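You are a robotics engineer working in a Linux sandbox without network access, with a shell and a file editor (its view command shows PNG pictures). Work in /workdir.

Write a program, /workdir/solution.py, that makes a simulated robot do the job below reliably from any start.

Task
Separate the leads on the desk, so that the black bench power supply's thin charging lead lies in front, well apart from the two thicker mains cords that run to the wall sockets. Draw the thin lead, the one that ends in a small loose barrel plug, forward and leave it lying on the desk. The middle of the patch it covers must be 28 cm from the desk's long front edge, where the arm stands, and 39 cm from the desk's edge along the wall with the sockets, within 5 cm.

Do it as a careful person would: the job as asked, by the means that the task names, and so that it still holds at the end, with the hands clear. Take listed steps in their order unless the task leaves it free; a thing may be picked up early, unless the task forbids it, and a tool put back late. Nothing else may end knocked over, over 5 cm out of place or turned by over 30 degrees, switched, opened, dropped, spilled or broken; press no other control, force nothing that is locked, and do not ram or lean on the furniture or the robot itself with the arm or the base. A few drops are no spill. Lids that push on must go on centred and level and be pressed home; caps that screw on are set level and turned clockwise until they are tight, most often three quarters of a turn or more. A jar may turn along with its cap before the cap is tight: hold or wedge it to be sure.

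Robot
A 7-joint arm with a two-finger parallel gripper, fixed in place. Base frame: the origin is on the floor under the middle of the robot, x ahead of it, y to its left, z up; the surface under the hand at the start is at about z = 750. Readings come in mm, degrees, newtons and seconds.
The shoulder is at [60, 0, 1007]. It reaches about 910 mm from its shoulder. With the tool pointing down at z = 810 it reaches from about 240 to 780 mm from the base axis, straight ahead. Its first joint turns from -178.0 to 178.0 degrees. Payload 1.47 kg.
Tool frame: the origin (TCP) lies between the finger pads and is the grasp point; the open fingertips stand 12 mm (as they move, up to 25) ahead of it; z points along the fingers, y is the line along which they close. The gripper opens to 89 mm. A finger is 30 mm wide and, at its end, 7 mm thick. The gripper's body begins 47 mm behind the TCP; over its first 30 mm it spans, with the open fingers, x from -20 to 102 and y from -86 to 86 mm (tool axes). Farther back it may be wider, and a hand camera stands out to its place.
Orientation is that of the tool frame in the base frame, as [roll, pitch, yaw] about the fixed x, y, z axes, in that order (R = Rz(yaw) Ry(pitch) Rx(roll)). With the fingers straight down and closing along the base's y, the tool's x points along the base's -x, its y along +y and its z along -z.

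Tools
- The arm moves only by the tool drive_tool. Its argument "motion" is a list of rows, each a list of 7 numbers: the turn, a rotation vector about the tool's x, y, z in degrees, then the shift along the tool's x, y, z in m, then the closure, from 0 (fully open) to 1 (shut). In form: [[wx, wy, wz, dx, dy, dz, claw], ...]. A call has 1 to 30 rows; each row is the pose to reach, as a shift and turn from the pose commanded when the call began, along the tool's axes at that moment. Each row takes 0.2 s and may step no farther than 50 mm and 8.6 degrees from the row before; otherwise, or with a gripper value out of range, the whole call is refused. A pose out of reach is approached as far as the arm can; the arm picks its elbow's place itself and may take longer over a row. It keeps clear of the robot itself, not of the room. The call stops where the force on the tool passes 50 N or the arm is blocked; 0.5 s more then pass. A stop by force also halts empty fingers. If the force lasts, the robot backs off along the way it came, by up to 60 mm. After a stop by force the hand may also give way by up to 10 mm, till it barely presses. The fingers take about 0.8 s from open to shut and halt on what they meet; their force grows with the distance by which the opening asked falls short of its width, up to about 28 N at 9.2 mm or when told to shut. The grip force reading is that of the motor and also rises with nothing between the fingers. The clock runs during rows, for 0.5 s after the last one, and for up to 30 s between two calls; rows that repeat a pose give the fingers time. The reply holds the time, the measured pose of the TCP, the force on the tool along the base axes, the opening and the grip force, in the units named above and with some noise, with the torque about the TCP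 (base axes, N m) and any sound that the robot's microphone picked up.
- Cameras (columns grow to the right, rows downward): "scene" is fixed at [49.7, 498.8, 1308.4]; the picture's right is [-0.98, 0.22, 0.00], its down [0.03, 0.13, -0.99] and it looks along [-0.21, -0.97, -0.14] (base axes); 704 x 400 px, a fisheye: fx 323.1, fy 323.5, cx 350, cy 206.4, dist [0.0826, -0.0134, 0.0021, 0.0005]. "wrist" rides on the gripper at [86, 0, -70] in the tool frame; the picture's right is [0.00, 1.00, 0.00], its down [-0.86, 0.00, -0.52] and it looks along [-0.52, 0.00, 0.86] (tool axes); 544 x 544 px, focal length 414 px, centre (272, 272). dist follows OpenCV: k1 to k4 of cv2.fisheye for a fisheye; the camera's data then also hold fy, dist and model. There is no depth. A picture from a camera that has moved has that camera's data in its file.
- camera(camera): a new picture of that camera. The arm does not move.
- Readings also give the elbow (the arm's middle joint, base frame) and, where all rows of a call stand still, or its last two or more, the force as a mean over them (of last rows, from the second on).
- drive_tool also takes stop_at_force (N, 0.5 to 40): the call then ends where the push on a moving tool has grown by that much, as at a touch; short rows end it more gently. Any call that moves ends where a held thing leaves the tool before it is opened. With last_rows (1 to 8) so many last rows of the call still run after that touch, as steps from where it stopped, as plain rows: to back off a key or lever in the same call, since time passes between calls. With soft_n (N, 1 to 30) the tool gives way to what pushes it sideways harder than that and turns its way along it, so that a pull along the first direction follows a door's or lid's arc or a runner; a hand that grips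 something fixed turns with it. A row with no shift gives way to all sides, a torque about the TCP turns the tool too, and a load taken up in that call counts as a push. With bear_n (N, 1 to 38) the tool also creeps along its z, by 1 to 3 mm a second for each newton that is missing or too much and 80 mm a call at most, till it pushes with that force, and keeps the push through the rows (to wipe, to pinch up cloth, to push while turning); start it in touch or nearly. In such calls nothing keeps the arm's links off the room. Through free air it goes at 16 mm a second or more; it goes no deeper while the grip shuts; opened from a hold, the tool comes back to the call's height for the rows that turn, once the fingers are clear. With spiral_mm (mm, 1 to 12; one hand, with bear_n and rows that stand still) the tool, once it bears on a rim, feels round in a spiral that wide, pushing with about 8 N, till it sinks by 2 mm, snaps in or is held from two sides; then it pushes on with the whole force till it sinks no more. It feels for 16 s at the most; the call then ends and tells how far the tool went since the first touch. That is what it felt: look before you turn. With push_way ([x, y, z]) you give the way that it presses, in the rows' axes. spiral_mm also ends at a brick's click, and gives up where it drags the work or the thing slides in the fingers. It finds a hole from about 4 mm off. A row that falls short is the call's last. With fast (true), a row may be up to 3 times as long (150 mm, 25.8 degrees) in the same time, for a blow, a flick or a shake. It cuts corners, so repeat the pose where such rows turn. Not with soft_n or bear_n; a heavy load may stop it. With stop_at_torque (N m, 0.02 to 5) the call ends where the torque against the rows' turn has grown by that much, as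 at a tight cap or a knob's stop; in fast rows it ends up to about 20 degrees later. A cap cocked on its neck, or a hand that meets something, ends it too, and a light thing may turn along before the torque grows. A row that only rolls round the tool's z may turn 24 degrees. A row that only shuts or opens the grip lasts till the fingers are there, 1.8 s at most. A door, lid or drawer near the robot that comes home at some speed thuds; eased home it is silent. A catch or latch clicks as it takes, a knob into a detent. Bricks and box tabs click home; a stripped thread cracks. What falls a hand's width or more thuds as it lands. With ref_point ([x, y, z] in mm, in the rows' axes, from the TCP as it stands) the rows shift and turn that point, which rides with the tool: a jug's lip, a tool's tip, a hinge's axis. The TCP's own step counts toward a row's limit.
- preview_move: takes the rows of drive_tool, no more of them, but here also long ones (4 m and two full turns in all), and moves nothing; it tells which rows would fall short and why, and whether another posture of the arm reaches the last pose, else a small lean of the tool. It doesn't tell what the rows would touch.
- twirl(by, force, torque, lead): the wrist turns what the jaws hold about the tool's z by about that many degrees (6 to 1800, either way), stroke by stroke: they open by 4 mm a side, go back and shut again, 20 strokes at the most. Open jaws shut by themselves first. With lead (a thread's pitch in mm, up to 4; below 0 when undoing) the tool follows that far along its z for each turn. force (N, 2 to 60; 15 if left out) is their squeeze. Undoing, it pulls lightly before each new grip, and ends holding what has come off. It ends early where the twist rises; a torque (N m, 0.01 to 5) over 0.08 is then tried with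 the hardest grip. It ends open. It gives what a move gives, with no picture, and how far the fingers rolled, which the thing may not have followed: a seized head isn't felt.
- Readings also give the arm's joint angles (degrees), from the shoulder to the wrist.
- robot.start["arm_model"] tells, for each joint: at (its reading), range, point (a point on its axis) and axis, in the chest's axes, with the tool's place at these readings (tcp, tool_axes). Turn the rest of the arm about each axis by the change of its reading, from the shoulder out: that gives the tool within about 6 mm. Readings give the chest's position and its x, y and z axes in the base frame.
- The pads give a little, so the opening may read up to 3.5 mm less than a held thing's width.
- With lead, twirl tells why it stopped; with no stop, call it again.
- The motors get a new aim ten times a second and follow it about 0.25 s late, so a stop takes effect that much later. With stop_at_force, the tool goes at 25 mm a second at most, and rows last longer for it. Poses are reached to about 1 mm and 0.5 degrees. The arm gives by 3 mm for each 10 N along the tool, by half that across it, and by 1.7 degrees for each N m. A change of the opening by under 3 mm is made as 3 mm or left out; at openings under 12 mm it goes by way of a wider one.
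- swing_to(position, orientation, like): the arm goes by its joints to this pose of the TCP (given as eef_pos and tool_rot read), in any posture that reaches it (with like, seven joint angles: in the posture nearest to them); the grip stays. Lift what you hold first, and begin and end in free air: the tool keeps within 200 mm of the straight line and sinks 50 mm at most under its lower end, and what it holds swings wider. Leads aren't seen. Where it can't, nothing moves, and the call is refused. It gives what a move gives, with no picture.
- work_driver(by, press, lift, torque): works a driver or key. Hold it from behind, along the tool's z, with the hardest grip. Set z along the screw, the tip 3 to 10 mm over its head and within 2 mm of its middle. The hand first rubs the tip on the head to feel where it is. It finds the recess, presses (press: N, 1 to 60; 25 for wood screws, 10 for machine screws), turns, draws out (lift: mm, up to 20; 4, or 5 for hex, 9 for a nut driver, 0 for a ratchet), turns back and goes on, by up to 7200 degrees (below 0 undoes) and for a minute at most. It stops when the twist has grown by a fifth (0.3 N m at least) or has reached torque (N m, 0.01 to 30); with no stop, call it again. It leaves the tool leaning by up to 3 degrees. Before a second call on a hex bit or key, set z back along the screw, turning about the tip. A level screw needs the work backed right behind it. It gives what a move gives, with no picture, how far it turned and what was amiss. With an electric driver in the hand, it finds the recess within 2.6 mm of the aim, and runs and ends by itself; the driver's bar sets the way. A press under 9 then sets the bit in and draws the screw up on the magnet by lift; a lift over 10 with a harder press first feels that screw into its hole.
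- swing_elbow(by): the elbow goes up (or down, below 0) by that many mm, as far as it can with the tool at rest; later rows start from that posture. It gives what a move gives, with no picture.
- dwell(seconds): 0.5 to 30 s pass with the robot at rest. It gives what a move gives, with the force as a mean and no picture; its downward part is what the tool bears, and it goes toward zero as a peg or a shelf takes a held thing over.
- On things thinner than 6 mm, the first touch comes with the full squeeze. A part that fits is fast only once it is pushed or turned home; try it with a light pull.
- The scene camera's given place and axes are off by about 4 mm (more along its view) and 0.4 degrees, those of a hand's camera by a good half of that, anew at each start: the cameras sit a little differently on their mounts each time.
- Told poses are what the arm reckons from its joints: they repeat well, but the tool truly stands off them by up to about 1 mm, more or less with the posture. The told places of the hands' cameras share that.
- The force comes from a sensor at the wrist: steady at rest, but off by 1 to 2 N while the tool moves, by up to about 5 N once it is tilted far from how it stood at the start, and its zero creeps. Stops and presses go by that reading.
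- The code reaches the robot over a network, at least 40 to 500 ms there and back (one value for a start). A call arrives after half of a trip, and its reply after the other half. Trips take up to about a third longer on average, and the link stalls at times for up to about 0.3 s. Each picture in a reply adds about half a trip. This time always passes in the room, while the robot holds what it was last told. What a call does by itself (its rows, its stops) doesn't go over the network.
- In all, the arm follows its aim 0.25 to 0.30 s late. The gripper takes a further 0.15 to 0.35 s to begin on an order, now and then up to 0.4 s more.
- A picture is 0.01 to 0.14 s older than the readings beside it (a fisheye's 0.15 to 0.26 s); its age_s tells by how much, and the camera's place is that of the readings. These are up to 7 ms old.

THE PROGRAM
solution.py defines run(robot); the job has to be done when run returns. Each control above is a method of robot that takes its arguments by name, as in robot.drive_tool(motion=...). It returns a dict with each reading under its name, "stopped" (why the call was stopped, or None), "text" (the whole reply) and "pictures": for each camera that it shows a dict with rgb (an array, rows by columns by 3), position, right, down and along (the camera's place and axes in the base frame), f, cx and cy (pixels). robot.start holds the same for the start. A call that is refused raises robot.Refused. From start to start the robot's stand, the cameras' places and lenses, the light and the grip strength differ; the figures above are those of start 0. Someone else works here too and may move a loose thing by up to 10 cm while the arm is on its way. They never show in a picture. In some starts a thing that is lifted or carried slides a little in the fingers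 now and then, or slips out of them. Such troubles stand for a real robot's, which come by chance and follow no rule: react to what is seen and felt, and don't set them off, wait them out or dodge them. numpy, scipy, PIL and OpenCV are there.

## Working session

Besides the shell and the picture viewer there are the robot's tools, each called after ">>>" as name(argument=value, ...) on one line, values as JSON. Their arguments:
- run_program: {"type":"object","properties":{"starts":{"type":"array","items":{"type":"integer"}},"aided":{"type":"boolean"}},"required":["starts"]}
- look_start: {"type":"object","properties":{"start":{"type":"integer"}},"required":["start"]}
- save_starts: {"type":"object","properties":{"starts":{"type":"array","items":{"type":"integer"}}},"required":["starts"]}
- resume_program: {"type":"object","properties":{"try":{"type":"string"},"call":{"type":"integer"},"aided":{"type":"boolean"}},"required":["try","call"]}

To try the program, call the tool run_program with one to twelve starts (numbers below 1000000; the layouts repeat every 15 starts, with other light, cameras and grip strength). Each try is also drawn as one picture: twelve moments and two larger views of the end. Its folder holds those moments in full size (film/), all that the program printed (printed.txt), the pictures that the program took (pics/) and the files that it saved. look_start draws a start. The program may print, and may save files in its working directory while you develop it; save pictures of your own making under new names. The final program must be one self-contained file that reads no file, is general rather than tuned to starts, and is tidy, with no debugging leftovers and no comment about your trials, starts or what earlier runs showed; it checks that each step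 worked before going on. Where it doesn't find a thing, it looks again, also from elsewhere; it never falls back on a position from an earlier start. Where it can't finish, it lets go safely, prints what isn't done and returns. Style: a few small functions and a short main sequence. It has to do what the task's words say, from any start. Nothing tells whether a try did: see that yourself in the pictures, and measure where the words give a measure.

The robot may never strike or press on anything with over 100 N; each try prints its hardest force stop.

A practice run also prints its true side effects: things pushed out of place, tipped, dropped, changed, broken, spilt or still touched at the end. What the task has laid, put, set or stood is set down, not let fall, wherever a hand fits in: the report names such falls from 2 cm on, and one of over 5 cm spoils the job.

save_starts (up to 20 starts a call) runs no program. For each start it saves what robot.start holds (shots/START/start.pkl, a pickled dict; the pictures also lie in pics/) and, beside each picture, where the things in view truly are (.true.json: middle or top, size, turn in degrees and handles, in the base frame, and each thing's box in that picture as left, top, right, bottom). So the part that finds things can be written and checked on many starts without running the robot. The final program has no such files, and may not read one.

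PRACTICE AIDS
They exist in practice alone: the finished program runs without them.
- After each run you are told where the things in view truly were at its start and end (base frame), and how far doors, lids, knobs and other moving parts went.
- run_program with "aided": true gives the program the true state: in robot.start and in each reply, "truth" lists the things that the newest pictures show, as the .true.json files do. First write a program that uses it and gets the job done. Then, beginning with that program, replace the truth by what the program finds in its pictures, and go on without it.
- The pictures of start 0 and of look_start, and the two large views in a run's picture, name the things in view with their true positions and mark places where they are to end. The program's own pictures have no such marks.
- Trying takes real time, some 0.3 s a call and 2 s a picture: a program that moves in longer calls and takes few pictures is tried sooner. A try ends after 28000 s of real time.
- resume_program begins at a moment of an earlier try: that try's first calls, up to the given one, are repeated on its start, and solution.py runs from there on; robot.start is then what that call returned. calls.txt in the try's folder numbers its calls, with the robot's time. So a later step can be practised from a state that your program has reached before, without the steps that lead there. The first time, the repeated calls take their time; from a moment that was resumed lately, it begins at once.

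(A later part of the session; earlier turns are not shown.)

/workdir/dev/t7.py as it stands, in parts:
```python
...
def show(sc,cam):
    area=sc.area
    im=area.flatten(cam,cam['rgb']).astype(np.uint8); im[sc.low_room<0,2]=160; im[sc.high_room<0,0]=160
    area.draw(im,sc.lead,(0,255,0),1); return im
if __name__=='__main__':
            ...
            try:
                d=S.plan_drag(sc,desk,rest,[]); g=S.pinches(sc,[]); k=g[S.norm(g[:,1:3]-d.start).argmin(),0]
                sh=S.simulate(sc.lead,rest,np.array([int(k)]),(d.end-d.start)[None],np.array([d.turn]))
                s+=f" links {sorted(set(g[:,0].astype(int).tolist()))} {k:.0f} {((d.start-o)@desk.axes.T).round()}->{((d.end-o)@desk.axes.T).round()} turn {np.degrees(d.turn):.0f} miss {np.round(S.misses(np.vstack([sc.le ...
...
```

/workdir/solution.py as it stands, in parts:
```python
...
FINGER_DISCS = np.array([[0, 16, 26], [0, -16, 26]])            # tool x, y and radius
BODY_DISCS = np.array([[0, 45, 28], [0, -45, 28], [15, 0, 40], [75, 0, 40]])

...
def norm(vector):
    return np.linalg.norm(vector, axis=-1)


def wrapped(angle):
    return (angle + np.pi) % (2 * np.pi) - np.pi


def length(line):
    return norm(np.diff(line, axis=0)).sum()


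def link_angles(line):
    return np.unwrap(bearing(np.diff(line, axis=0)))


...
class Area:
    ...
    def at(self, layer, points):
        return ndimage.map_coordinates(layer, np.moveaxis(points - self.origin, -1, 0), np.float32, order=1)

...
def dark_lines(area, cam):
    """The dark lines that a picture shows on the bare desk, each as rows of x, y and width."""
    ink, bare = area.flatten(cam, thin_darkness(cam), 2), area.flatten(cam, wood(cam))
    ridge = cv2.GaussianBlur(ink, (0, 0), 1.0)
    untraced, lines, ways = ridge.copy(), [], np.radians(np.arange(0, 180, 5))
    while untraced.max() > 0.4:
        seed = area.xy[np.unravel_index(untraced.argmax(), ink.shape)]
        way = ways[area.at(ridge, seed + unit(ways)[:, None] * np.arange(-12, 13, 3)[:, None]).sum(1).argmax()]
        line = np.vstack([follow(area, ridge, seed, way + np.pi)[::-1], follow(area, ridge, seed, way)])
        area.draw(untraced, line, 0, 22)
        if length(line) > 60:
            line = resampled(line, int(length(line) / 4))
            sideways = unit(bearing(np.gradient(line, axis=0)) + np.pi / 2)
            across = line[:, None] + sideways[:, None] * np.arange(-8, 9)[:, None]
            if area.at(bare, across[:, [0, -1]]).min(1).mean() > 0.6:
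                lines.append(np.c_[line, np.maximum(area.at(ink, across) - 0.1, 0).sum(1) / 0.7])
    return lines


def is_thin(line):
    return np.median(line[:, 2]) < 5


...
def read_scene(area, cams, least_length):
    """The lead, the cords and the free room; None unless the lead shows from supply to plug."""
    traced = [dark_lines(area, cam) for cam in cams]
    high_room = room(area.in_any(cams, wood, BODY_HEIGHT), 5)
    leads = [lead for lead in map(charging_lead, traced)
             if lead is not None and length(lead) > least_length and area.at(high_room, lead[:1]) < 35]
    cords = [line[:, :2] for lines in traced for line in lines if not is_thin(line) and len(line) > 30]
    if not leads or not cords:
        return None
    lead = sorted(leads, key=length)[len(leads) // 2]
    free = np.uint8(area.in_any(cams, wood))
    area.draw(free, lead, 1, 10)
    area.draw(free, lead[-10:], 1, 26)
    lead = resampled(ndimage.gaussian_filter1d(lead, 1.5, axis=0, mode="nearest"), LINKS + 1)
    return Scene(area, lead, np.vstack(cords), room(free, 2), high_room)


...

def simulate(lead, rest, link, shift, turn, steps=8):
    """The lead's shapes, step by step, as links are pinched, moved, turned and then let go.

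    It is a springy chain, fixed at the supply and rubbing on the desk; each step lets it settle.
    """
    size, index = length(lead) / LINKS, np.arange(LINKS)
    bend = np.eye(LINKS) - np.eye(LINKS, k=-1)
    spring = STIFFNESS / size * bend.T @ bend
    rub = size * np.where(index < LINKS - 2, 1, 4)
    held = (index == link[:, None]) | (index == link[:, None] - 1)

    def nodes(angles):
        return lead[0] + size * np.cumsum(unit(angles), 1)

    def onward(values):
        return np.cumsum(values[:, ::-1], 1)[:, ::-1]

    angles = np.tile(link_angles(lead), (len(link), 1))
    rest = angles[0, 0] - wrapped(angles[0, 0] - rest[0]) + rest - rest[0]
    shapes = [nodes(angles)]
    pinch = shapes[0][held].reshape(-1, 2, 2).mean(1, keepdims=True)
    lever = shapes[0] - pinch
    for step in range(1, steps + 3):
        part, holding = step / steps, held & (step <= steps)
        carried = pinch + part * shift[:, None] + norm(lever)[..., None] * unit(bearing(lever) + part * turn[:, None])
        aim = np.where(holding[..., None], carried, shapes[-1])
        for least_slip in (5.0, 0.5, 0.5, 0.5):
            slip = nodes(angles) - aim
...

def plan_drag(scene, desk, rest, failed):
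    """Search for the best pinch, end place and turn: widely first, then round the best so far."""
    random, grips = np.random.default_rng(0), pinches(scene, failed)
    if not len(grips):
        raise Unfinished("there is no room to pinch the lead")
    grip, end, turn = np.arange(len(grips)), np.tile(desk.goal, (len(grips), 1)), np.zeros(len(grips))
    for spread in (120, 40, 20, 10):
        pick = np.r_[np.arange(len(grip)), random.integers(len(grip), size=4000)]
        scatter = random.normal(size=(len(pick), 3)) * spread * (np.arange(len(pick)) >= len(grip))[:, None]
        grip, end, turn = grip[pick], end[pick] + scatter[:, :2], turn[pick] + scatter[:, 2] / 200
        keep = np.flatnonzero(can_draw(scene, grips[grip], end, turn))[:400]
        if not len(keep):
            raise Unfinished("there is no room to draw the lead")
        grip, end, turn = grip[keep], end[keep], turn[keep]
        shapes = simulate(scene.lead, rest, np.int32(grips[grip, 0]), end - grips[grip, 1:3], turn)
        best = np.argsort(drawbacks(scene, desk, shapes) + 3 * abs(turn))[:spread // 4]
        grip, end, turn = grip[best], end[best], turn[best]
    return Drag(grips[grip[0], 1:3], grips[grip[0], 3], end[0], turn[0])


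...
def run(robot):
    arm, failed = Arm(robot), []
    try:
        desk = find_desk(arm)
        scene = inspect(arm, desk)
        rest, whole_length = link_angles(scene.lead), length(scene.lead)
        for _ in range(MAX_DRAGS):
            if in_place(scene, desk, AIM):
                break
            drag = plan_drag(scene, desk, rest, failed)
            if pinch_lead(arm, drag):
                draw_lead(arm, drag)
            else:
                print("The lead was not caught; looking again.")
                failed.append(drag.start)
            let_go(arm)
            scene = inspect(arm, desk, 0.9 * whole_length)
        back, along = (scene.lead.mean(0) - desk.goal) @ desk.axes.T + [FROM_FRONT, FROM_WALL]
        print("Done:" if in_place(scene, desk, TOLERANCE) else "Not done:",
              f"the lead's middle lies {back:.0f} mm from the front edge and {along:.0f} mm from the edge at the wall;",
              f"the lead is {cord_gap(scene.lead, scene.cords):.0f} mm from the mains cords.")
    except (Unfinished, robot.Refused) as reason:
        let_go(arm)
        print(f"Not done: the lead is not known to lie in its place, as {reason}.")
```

View /workdir/pics/o.png

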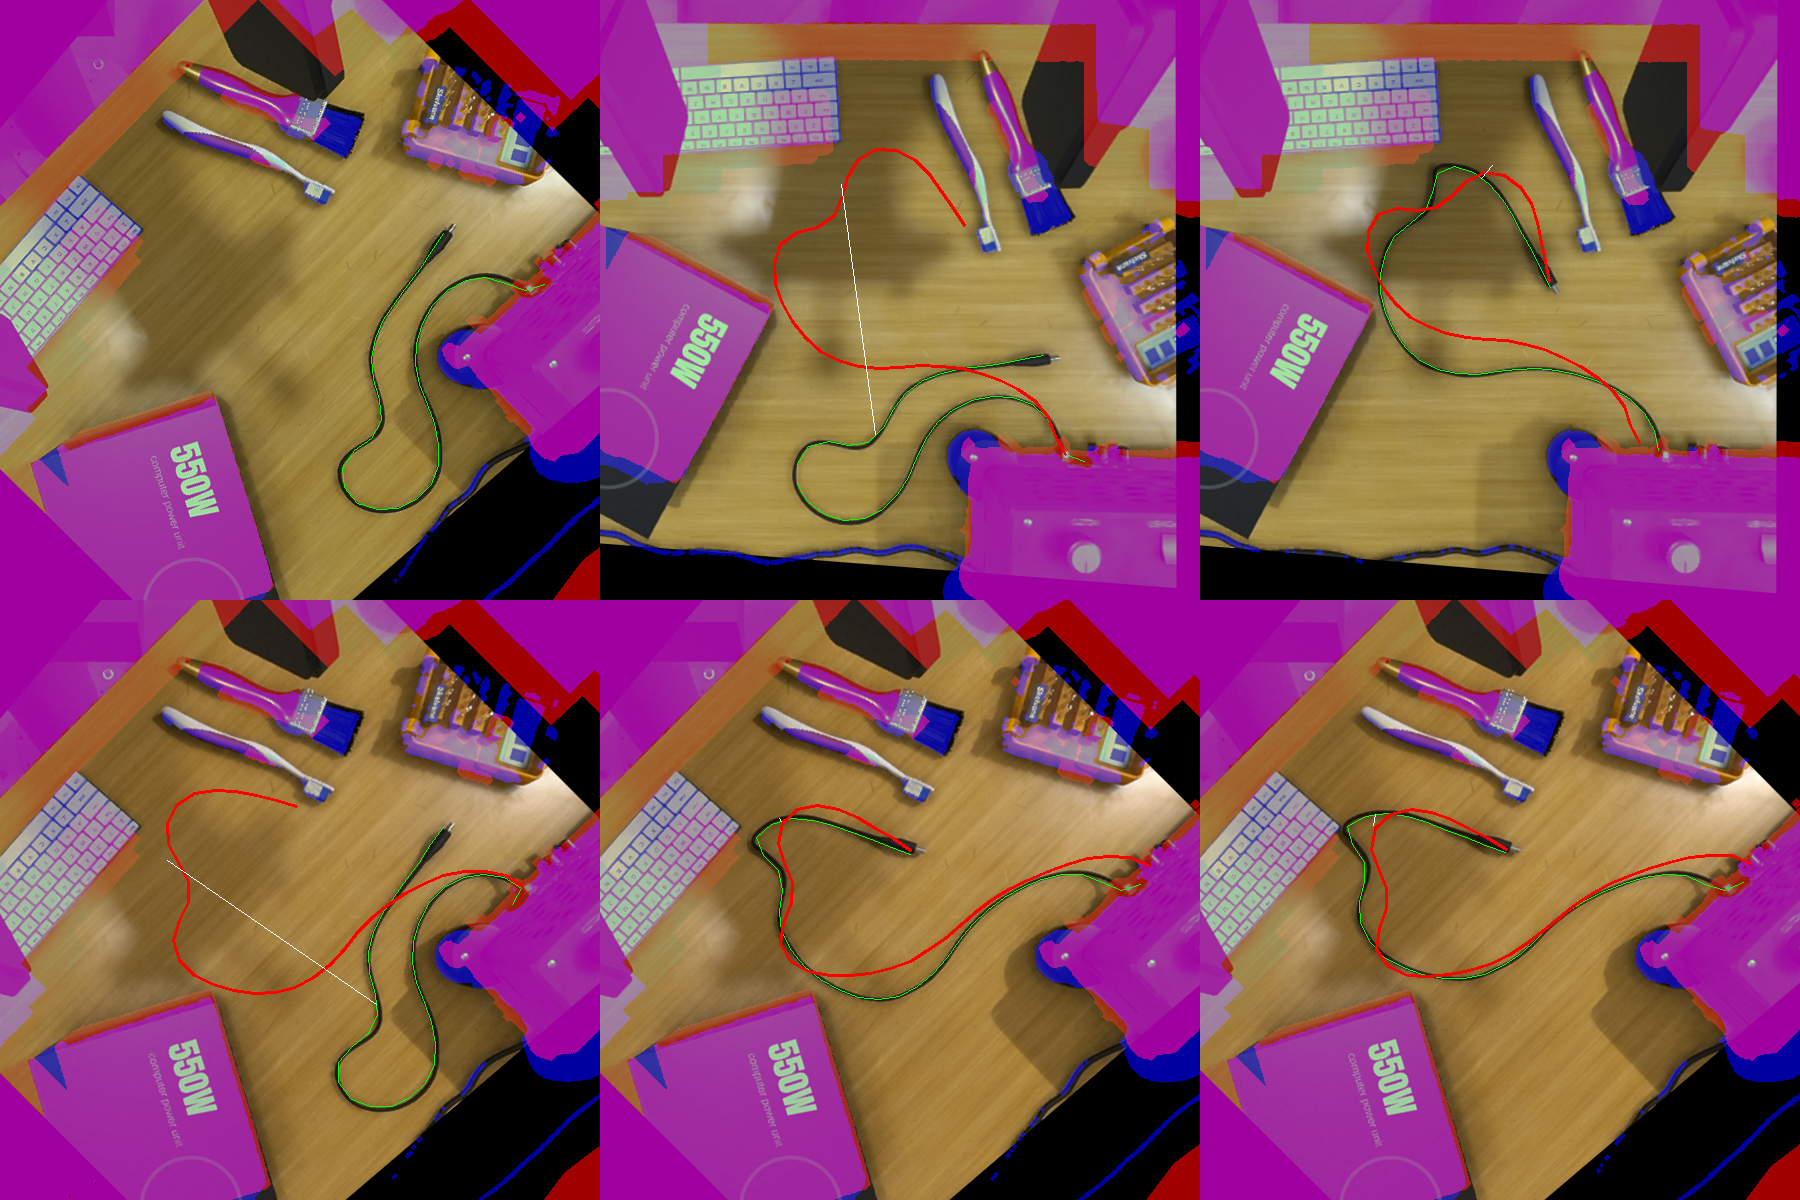

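```bash
cd /workdir && python3 - <<'E'
s=open('solution.py').read()
def rep(a,b):
    global s
    assert s.count(a)==1,(a,s.count(a))
    s=s.replace(a,b)
rep('''            if area.at(bare, across[:, [0, -1]]).min(1).mean() > 0.6:
                lines.append(np.c_[line, np.maximum(area.at(ink, across) - 0.1, 0).sum(1) / 0.7])
''','''            widths = np.maximum(area.at(ink, across) - 0.1, 0).sum(1) / 0.7
            on_desk = np.flatnonzero(ndimage.binary_opening(area.at(bare, across[:, [0, -1]]).min(1) > 0.5))
            if len(on_desk) > max(12, 0.6 * len(line)):
                lines.append(np.c_[line, widths][on_desk[0]:on_desk[-1] + 1])
''')
rep('''    cords = [line[:, :2] for lines in traced for line in lines if not is_thin(line) and len(line) > 30]
    if not leads or not cords:
        return None
    lead = sorted(leads, key=length)[len(leads) // 2]
''','''    if not leads:
        return None
    lead = sorted(leads, key=length)[len(leads) // 2]
    cords = [line[:, :2] for lines in traced for line in lines
             if not is_thin(line) and len(line) > 30 and np.median(norm(line[:, None, :2] - lead).min(1)) > 15]
    if not cords:
        return None
''')
rep("def simulate(lead, rest, link,","def simulate(lead, link,")
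rep('''    angles = np.tile(link_angles(lead), (len(link), 1))
    rest = angles[0, 0] - wrapped(angles[0, 0] - rest[0]) + rest - rest[0]
''','''    angles = rest = np.tile(link_angles(lead), (len(link), 1))
''')
rep("def plan_drag(scene, desk, rest, failed)","def plan_drag(scene, desk, failed)")
rep("simulate(scene.lead, rest, np","simulate(scene.lead, np")
rep("        rest, whole_length = link_angles(scene.lead), length(scene.lead)\n","        whole_length = length(scene.lead)\n")
rep("plan_drag(scene, desk, rest, failed)","plan_drag(scene, desk, failed)")
rep("[[0, 45, 28], [0, -45, 28], [15, 0, 40], [75, 0, 40]]","[[0, 34, 26], [0, -34, 26], [15, 0, 36], [75, 0, 40]]")
rep("3 * abs(turn)","6 * abs(turn)")
open('solution.py','w').write(s)
t=open('dev/t7.py').read().replace("desk,rest,[]","desk,[]").replace("sc.lead,rest,","sc.lead,")
open('dev/t7.py','w').write(t)
E
cd dev; python3 t7.py 008_start1 008_start0 008_start2
```

```text
008_start1 0 len 672 mean [130.  22.] ext [137.  30.] gap 29 links [25, 26, 27, 28, 29, 30] 25 [365. 350.]->[133. 326.] turn -35 miss [ 2. 18.] cost 26
008_start0 0 len 659 mean [132.  19.] ext [138.  26.] gap 27 links [10, 11, 16, 17, 18, 19, 20, 21, 22, 23, 24, 25, 26, 27, 28, 29, 30] 23 [398. 325.]->[159. 300.] turn 35 miss [ 4. 16.] cost 28
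008_start0 1 len 649 mean [  3. -10.] ext [ 6. 19.] gap 149 links [5, 6, 7, 8, 9, 10, 11, 12, 13, 14, 15, 28, 29, 30] 10 [332. 345.]->[325. 365.] turn -2 miss [ 2. 23.] cost 16
008_start2 0 len 672 mean [127.  22.] ext [134.  28.] gap 29 links [19, 20, 21, 22, 23, 24, 25, 26, 27, 28, 29, 30] 23 [393. 329.]->[155. 300.] turn 24 miss [ 4. 17.] cost 25
008_start2 1 len 655 mean [-3. -8.] ext [-2. 24.] gap 155 links [6, 7, 8, 9, 10, 11, 12, 13, 14, 15, 24, 28, 29, 30] 30 [152. 356.]->[148. 359.] turn -0 miss [ 7. 25.] cost 19
008_start2 2 len 651 mean [-17. -10.] ext [-10.  21.] gap 160 links [5, 6, 7, 8, 9, 10, 11, 12, 13, 14, 28, 29, 30] 14 [290. 276.]->[334. 290.] turn 1 miss [ 5. 26.] cost 22
008_start2 3 len 655 mean [-18. -11.] ext [-11.  20.] gap 156 links [5, 6, 7, 8, 9, 10, 11, 12, 13, 14, 28, 29, 30] 14 [291. 276.]->[337. 291.] turn 1 miss [ 6. 26.] cost 19
008_start2 4 len 654 mean [-16. -11.] ext [-8. 18.] gap 153 links [5, 6, 7, 8, 9, 10, 11, 12, 13, 14, 15, 29, 30] 14 [294. 278.]->[331. 292.] turn 2 miss [ 5. 25.] cost 18
008_start2 5 len 651 mean [-23. -10.] ext [-16.  24.] gap 155 links [5, 6, 7, 8, 9, 10, 11, 12, 13, 14, 29, 30] 14 [289. 277.]->[339. 291.] turn -5 miss [ 6. 29.] cost 22
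008_start2 6 len 654 mean [-23.  -4.] ext [-15.  25.] gap 154 links [5, 6, 7, 8, 9, 10, 11, 12, 13, 14, 15, 29, 30] 15 [273. 273.]->[324. 276.] turn 4 miss [ 5. 26.] cost 21
```

View /workdir/pics/o.png

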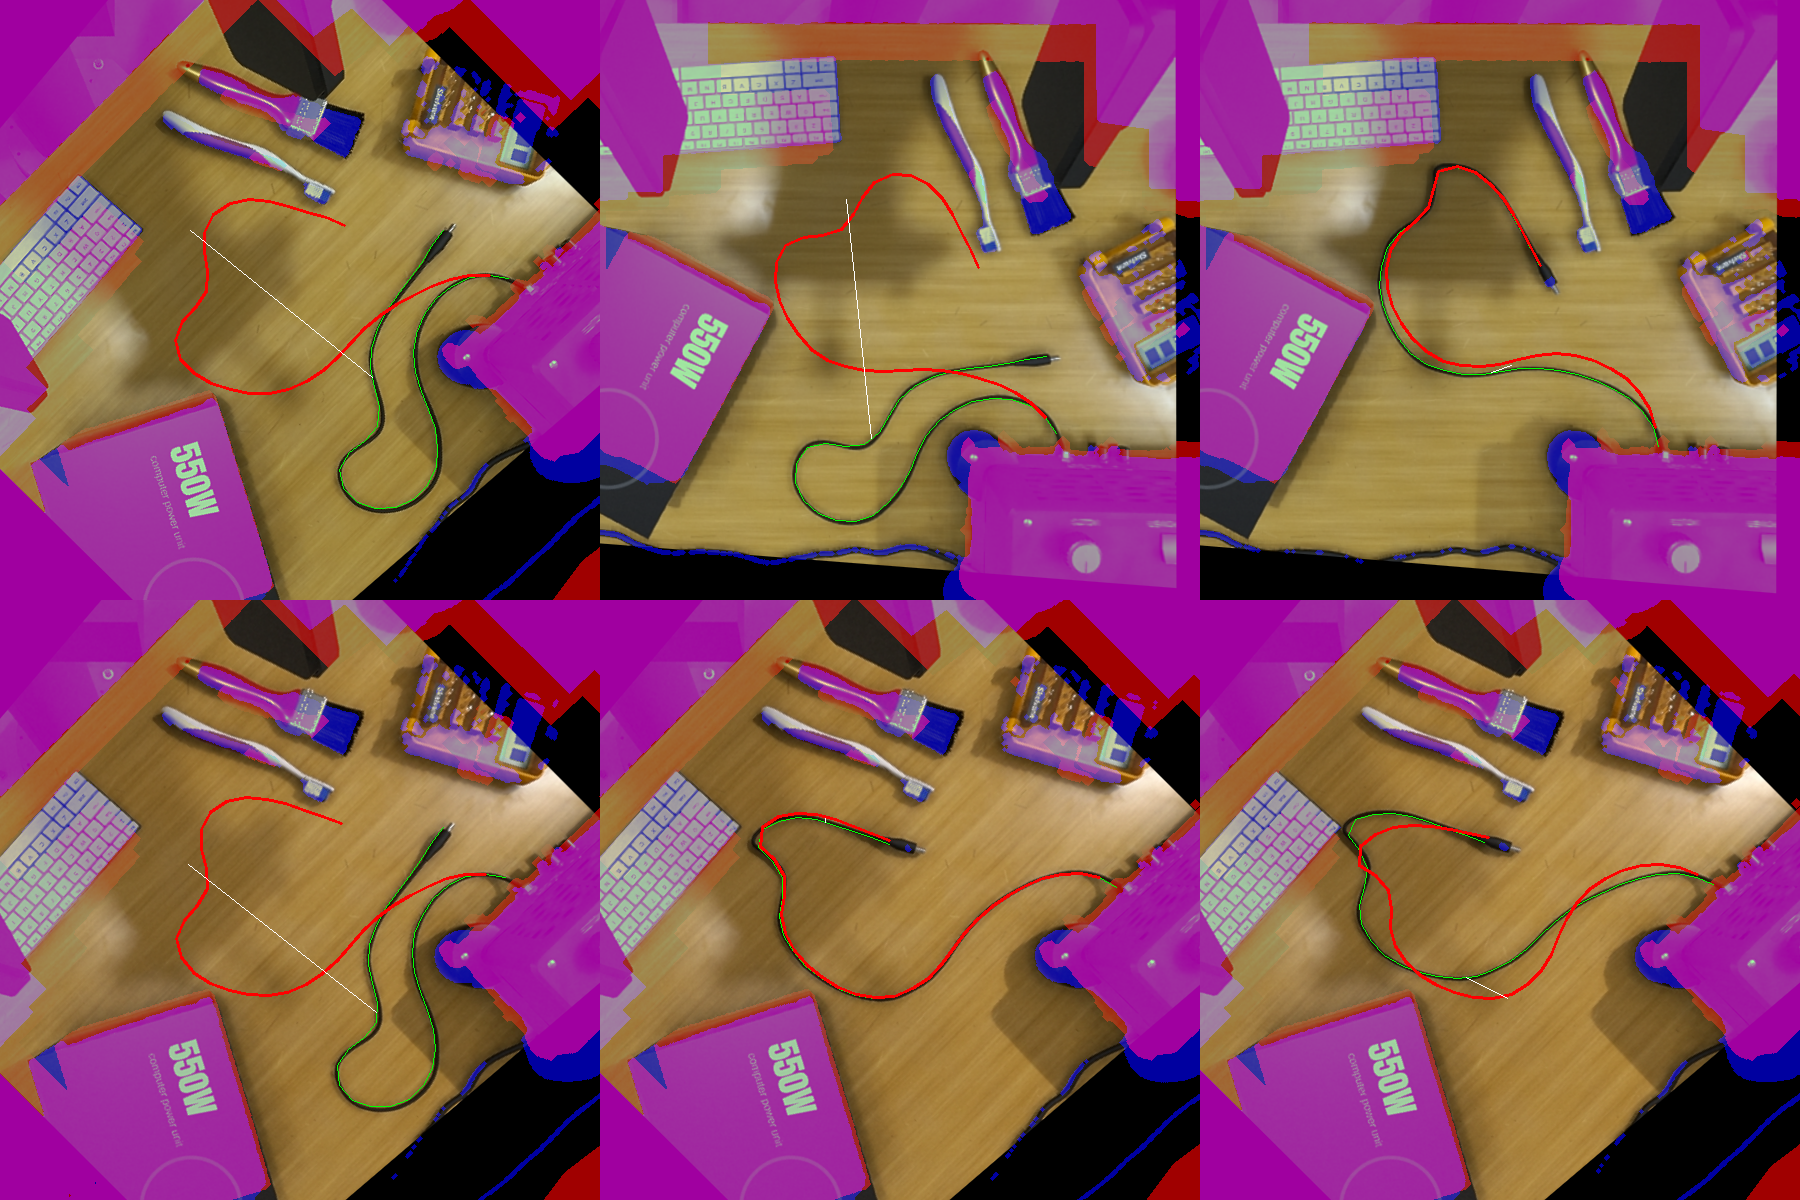

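```bash
cd /workdir && python3 - <<'E'
s=open('solution.py').read()
def rep(a,b):
    global s
    assert s.count(a)==1,(a,s.count(a))
    s=s.replace(a,b)
rep("np.arange(-8, 9)[:, None]","np.arange(-12, 13)[:, None]")
rep("np.maximum(area.at(ink, across) - 0.1, 0)","np.maximum(area.at(ink, across[:, 4:-4]) - 0.1, 0)")
open('solution.py','w').write(s)
E
cd dev; python3 t7.py 008_start1 008_start0 008_start2 | cut -c1-70
```

```text
008_start1 0 len 676 mean [133.  24.] ext [139.  29.] gap 28 links [25
008_start0 0 len 667 mean [132.  20.] ext [138.  27.] gap 29 links [10
008_start0 1 len 677 mean [ 3. -7.] ext [ 8. 19.] gap 150 links [5, 6,
008_start2 0 len 672 mean [128.  20.] ext [136.  25.] gap 29 links [19
008_start2 1 len 679 mean [-3. -6.] ext [-2. 24.] gap 153 links [6, 7,
008_start2 2 len 679 mean [-17.  -8.] ext [-10.  21.] gap 158 links [5
008_start2 3 len 678 mean [-19. -10.] ext [-11.  20.] gap 154 links [5
008_start2 4 len 682 mean [-17.  -9.] ext [-7. 18.] gap 155 links [5, 
008_start2 5 len 679 mean [-24.  -8.] ext [-16.  24.] gap 153 links [5
008_start2 6 len 675 mean [-25.  -6.] ext [-17.  22.] gap 153 links [5
```

>>> run_program(starts=[1,3,4,5])

```text
start 1: the program ran to its end; ended at 82 s after 37 calls; force stops 0; side effects: none; picture: runs/009_start1/film.png
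truly, at the start (base frame, mm): charging lead middle [562.0, 519.0, 753.0]; repair desk top [297.0, 651.0, 750.0], turned -45.0 degrees; dusting brush middle [282.0, 379.0, 756.0], turned 68.0 degrees; toothbrush middle [336.0, 360.0, 756.0], turned 66.0 degrees; cross bit middle [288.0, 548.0, 766.0], turned -16.0 degrees; cross bit middle [278.0, 551.0, 766.0], turned -16.0 degrees; cross bit middle [267.0, 554.0, 766.0], turned -16.0 degrees; rubber pad middle [190.0, 524.0, 753.0], turned 40.0 degrees; case screw middle [181.0, 522.0, 753.0], turned -75.0 degrees; cross bit middle [257.0, 557.0, 766.0], turned -16.0 degrees; screw tin middle [162.0, 536.0, 764.0], turned -45.0 degrees; flat bit middle [304.0, 564.0, 766.0], turned -16.0 degrees; flat bit middle [293.0, 567.0, 766.0], turned -16.0 degrees; bit case lid middle [299.0, 591.0, 781.0], turned to -0.0 degrees (shut 0.0, open 125.0); flat bit middle [283.0, 570.0, 766.0], turned -16.0 degrees; flat bit middle [273.0, 573.0, 766.0], turned -16.0 degrees
truly, at the end (base frame, mm): charging lead middle [478.0, 409.0, 753.0]; repair desk top [297.0, 651.0, 750.0], turned -45.0 degrees; charging plug middle [411.0, 447.0, 756.0], turned -20.0 degrees; dusting brush middle [282.0, 379.0, 756.0], turned 68.0 degrees; toothbrush middle [336.0, 360.0, 756.0], turned 66.0 degrees; bit case lid middle [299.0, 591.0, 781.0], turned to -0.0 degrees (shut 0.0, open 125.0); cross bit middle [257.0, 557.0, 766.0], turned -16.0 degrees; hex bit middle [309.0, 584.0, 766.0], turned -16.0 degrees; voltage dial middle [526.0, 638.0, 842.0], turned to 0.0 degrees (shut 0.0, open 240.0); hex bit middle [299.0, 587.0, 766.0], turned -16.0 degrees; hex bit middle [289.0, 590.0, 766.0], turned -16.0 degrees; star bit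 middle [315.0, 604.0, 766.0], turned -16.0 degrees; hex bit middle [279.0, 593.0, 766.0], turned -16.0 degrees; bit case middle [305.0, 595.0, 760.0], turned -16.0 degrees; star bit middle [305.0, 607.0, 766.0], turned -16.0 degrees; hex bit middle [269.0, 596.0, 766.0], turned -16.0 degrees
truly, parts that move: bit case lid turns from 0 (shut) to 125 (open) degrees: -0 at the start, -0 to -0 on the way, -0 at the end; carton flap turns from 0 (shut) to 120 (open) degrees: -0 at the start, -0 to -0 on the way, -0 at the end; voltage dial turns from 0 (shut) to 240 (open) degrees: 0 at the start, 0 to 0 on the way, 0 at the end; power supply switch turns from -12 (shut) to 12 (open) degrees: -12 at the start, -12 to -12 on the way, -12 at the end
Done: the lead's middle lies 277 mm from the front edge and 392 mm from the edge at the wall; the lead is 155 mm from the mains cords.

start 3: the program ran to its end; ended at 70 s after 37 calls; force stops 0; side effects: none; picture: runs/009_start3/film.png
truly, at the start (base frame, mm): charging lead middle [665.0, -31.0, 753.0]; repair desk top [570.0, 250.0, 750.0], turned -90.0 degrees; spare netbook keyboard middle [335.0, -230.0, 752.0], turned -86.0 degrees; carton flap middle [581.0, -292.0, 848.0], turned to -0.0 degrees (shut 0.0, open 120.0); power unit carton middle [585.0, -285.0, 799.0], turned -28.0 degrees; toothbrush middle [392.0, 17.0, 756.0], turned 21.0 degrees; bench power supply plug middle [750.0, -438.0, 880.0], turned 180.0 degrees; dusting brush middle [368.0, 69.0, 756.0], turned 23.0 degrees
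truly, at the end (base frame, mm): charging lead middle [530.0, -52.0, 753.0]; repair desk top [570.0, 250.0, 750.0], turned -90.0 degrees; charging plug middle [491.0, 22.0, 756.0], turned -64.0 degrees; dusting brush middle [368.0, 69.0, 756.0], turned 23.0 degrees; toothbrush middle [392.0, 17.0, 756.0], turned 21.0 degrees; bit case lid middle [529.0, 206.0, 781.0], turned to -0.0 degrees (shut 0.0, open 125.0); hex bit middle [522.0, 212.0, 766.0], turned -61.0 degrees; voltage dial middle [723.0, 79.0, 842.0], turned to 0.0 degrees (shut 0.0, open 240.0); hex bit middle [517.0, 222.0, 766.0], turned -61.0 degrees; star bit middle [550.0, 204.0, 766.0], turned -61.0 degrees; bit case middle [537.0, 205.0, 760.0], turned -62.0 degrees; star bit middle [545.0, 213.0, 766.0], turned -61.0 degrees; hex bit middle [512.0, 231.0, 766.0], turned -61.0 degrees; star bit middle [540.0, 222.0, 766.0], turned -61.0 degrees; star bit middle [535.0, 231.0, 766.0], turned -61.0 degrees; rubber pad middle [405.0, 236.0, 753.0], turned -5.0 degrees
truly, parts that move: carton flap turns from 0 (shut) to 120 (open) degrees: -0 at the start, -0 to -0 on the way, -0 at the end; bit case lid turns from 0 (shut) to 125 (open) degrees: -0 at the start, -0 to -0 on the way, -0 at the end; voltage dial turns from 0 (shut) to 240 (open) degrees: 0 at the start, 0 to 0 on the way, 0 at the end; power supply switch turns from -12 (shut) to 12 (open) degrees: -12 at the start, -12 to -12 on the way, -12 at the end
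Done: the lead's middle lies 279 mm from the front edge and 386 mm from the edge at the wall; the lead is 154 mm from the mains cords.

start 4: the program ran to its end; ended at 83 s after 37 calls; force stops 0; side effects: none; picture: runs/009_start4/film.png
truly, at the start (base frame, mm): charging lead middle [562.0, 519.0, 753.0]; repair desk top [297.0, 651.0, 750.0], turned -45.0 degrees; spare netbook keyboard middle [470.0, 145.0, 752.0], turned -41.0 degrees; carton flap middle [688.0, 275.0, 848.0], turned to -0.0 degrees (shut 0.0, open 120.0); power unit carton middle [686.0, 283.0, 799.0], turned 17.0 degrees; toothbrush middle [336.0, 360.0, 756.0], turned 66.0 degrees; dusting brush middle [282.0, 379.0, 756.0], turned 68.0 degrees
truly, at the end (base frame, mm): charging lead middle [476.0, 408.0, 753.0]; repair desk top [297.0, 651.0, 750.0], turned -45.0 degrees; charging plug middle [411.0, 446.0, 756.0], turned -20.0 degrees; dusting brush middle [282.0, 379.0, 756.0], turned 68.0 degrees; toothbrush middle [336.0, 360.0, 756.0], turned 66.0 degrees; bit case lid middle [299.0, 591.0, 781.0], turned to -0.0 degrees (shut 0.0, open 125.0); flat bit middle [283.0, 570.0, 766.0], turned -16.0 degrees; voltage dial middle [526.0, 638.0, 842.0], turned to 0.0 degrees (shut 0.0, open 240.0); flat bit middle [273.0, 573.0, 766.0], turned -16.0 degrees; hex bit middle [299.0, 587.0, 766.0], turned -16.0 degrees; flat bit middle [263.0, 576.0, 766.0], turned -16.0 degrees; hex bit middle [289.0, 590.0, 766.0], turned -16.0 degrees; star bit middle [315.0, 604.0, 766.0], turned -16.0 degrees; hex bit middle [279.0, 593.0, 766.0], turned -16.0 degrees; bit case middle [305.0, 595.0, 760.0], turned -16.0 degrees; star bit middle [305.0, 607.0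, 766.0], turned -16.0 degrees
truly, parts that move: carton flap turns from 0 (shut) to 120 (open) degrees: -0 at the start, -0 to -0 on the way, -0 at the end; bit case lid turns from 0 (shut) to 125 (open) degrees: -0 at the start, -0 to -0 on the way, -0 at the end; voltage dial turns from 0 (shut) to 240 (open) degrees: 0 at the start, 0 to 0 on the way, 0 at the end; power supply switch turns from -12 (shut) to 12 (open) degrees: -12 at the start, -12 to -12 on the way, -12 at the end
Done: the lead's middle lies 276 mm from the front edge and 391 mm from the edge at the wall; the lead is 153 mm from the mains cords.

start 5: the program ran to its end; ended at 82 s after 37 calls; force stops 0; side effects: none; picture: runs/009_start5/film.png
truly, at the start (base frame, mm): charging lead middle [527.0, 484.0, 753.0]; repair desk top [261.0, 615.0, 750.0], turned -45.0 degrees; toothbrush middle [300.0, 325.0, 756.0], turned 66.0 degrees; dusting brush middle [246.0, 344.0, 756.0], turned 68.0 degrees; charging plug middle [386.0, 514.0, 756.0], turned 53.0 degrees; spare netbook keyboard middle [435.0, 110.0, 752.0], turned -41.0 degrees; bit case lid middle [264.0, 555.0, 781.0], turned to -0.0 degrees (shut 0.0, open 125.0); bit case middle [270.0, 560.0, 760.0], turned -16.0 degrees; screw tin middle [126.0, 501.0, 764.0], turned -45.0 degrees; carton flap middle [653.0, 240.0, 848.0], turned to -0.0 degrees (shut 0.0, open 120.0); memory module middle [279.0, 596.0, 754.0], turned -16.0 degrees; voltage dial middle [491.0, 602.0, 842.0], turned to 0.0 degrees (shut 0.0, open 240.0); power unit carton middle [650.0, 248.0, 799.0], turned 17.0 degrees; power supply switch middle [436.0, 654.0, 837.0], turned to -12.0 degrees (shut -12.0, open 12.0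)
truly, at the end (base frame, mm): charging lead middle [443.0, 372.0, 753.0]; repair desk top [261.0, 615.0, 750.0], turned -45.0 degrees; charging plug middle [374.0, 408.0, 756.0], turned -18.0 degrees; dusting brush middle [246.0, 344.0, 756.0], turned 68.0 degrees; toothbrush middle [300.0, 325.0, 756.0], turned 66.0 degrees; bit case lid middle [264.0, 555.0, 781.0], turned to -0.0 degrees (shut 0.0, open 125.0); hex bit middle [274.0, 549.0, 766.0], turned -16.0 degrees; voltage dial middle [491.0, 602.0, 842.0], turned to 0.0 degrees (shut 0.0, open 240.0); hex bit middle [264.0, 552.0, 766.0], turned -16.0 degrees; flat bit middle [228.0, 541.0, 766.0], turned -16.0 degrees; hex bit middle [254.0, 555.0, 766.0], turned -16.0 degrees; star bit middle [280.0, 568.0, 766.0], turned -16.0 degrees; hex bit middle [244.0, 557.0, 766.0], turned -16.0 degrees; bit case middle [270.0, 560.0, 760.0], turned -16.0 degrees; star bit middle [270.0, 571.0, 766.0], turned -16.0 degrees; hex bit middle [234.0, 560.0, 766.0], turned -16.0 degrees
truly, parts that move: bit case lid turns from 0 (shut) to 125 (open) degrees: -0 at the start, -0 to -0 on the way, -0 at the end; carton flap turns from 0 (shut) to 120 (open) degrees: -0 at the start, -0 to -0 on the way, -0 at the end; voltage dial turns from 0 (shut) to 240 (open) degrees: 0 at the start, 0 to 0 on the way, 0 at the end; power supply switch turns from -12 (shut) to 12 (open) degrees: -12 at the start, -12 to -12 on the way, -12 at the end
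Done: the lead's middle lies 278 mm from the front edge and 393 mm from the edge at the wall; the lead is 153 mm from the mains cords.
```

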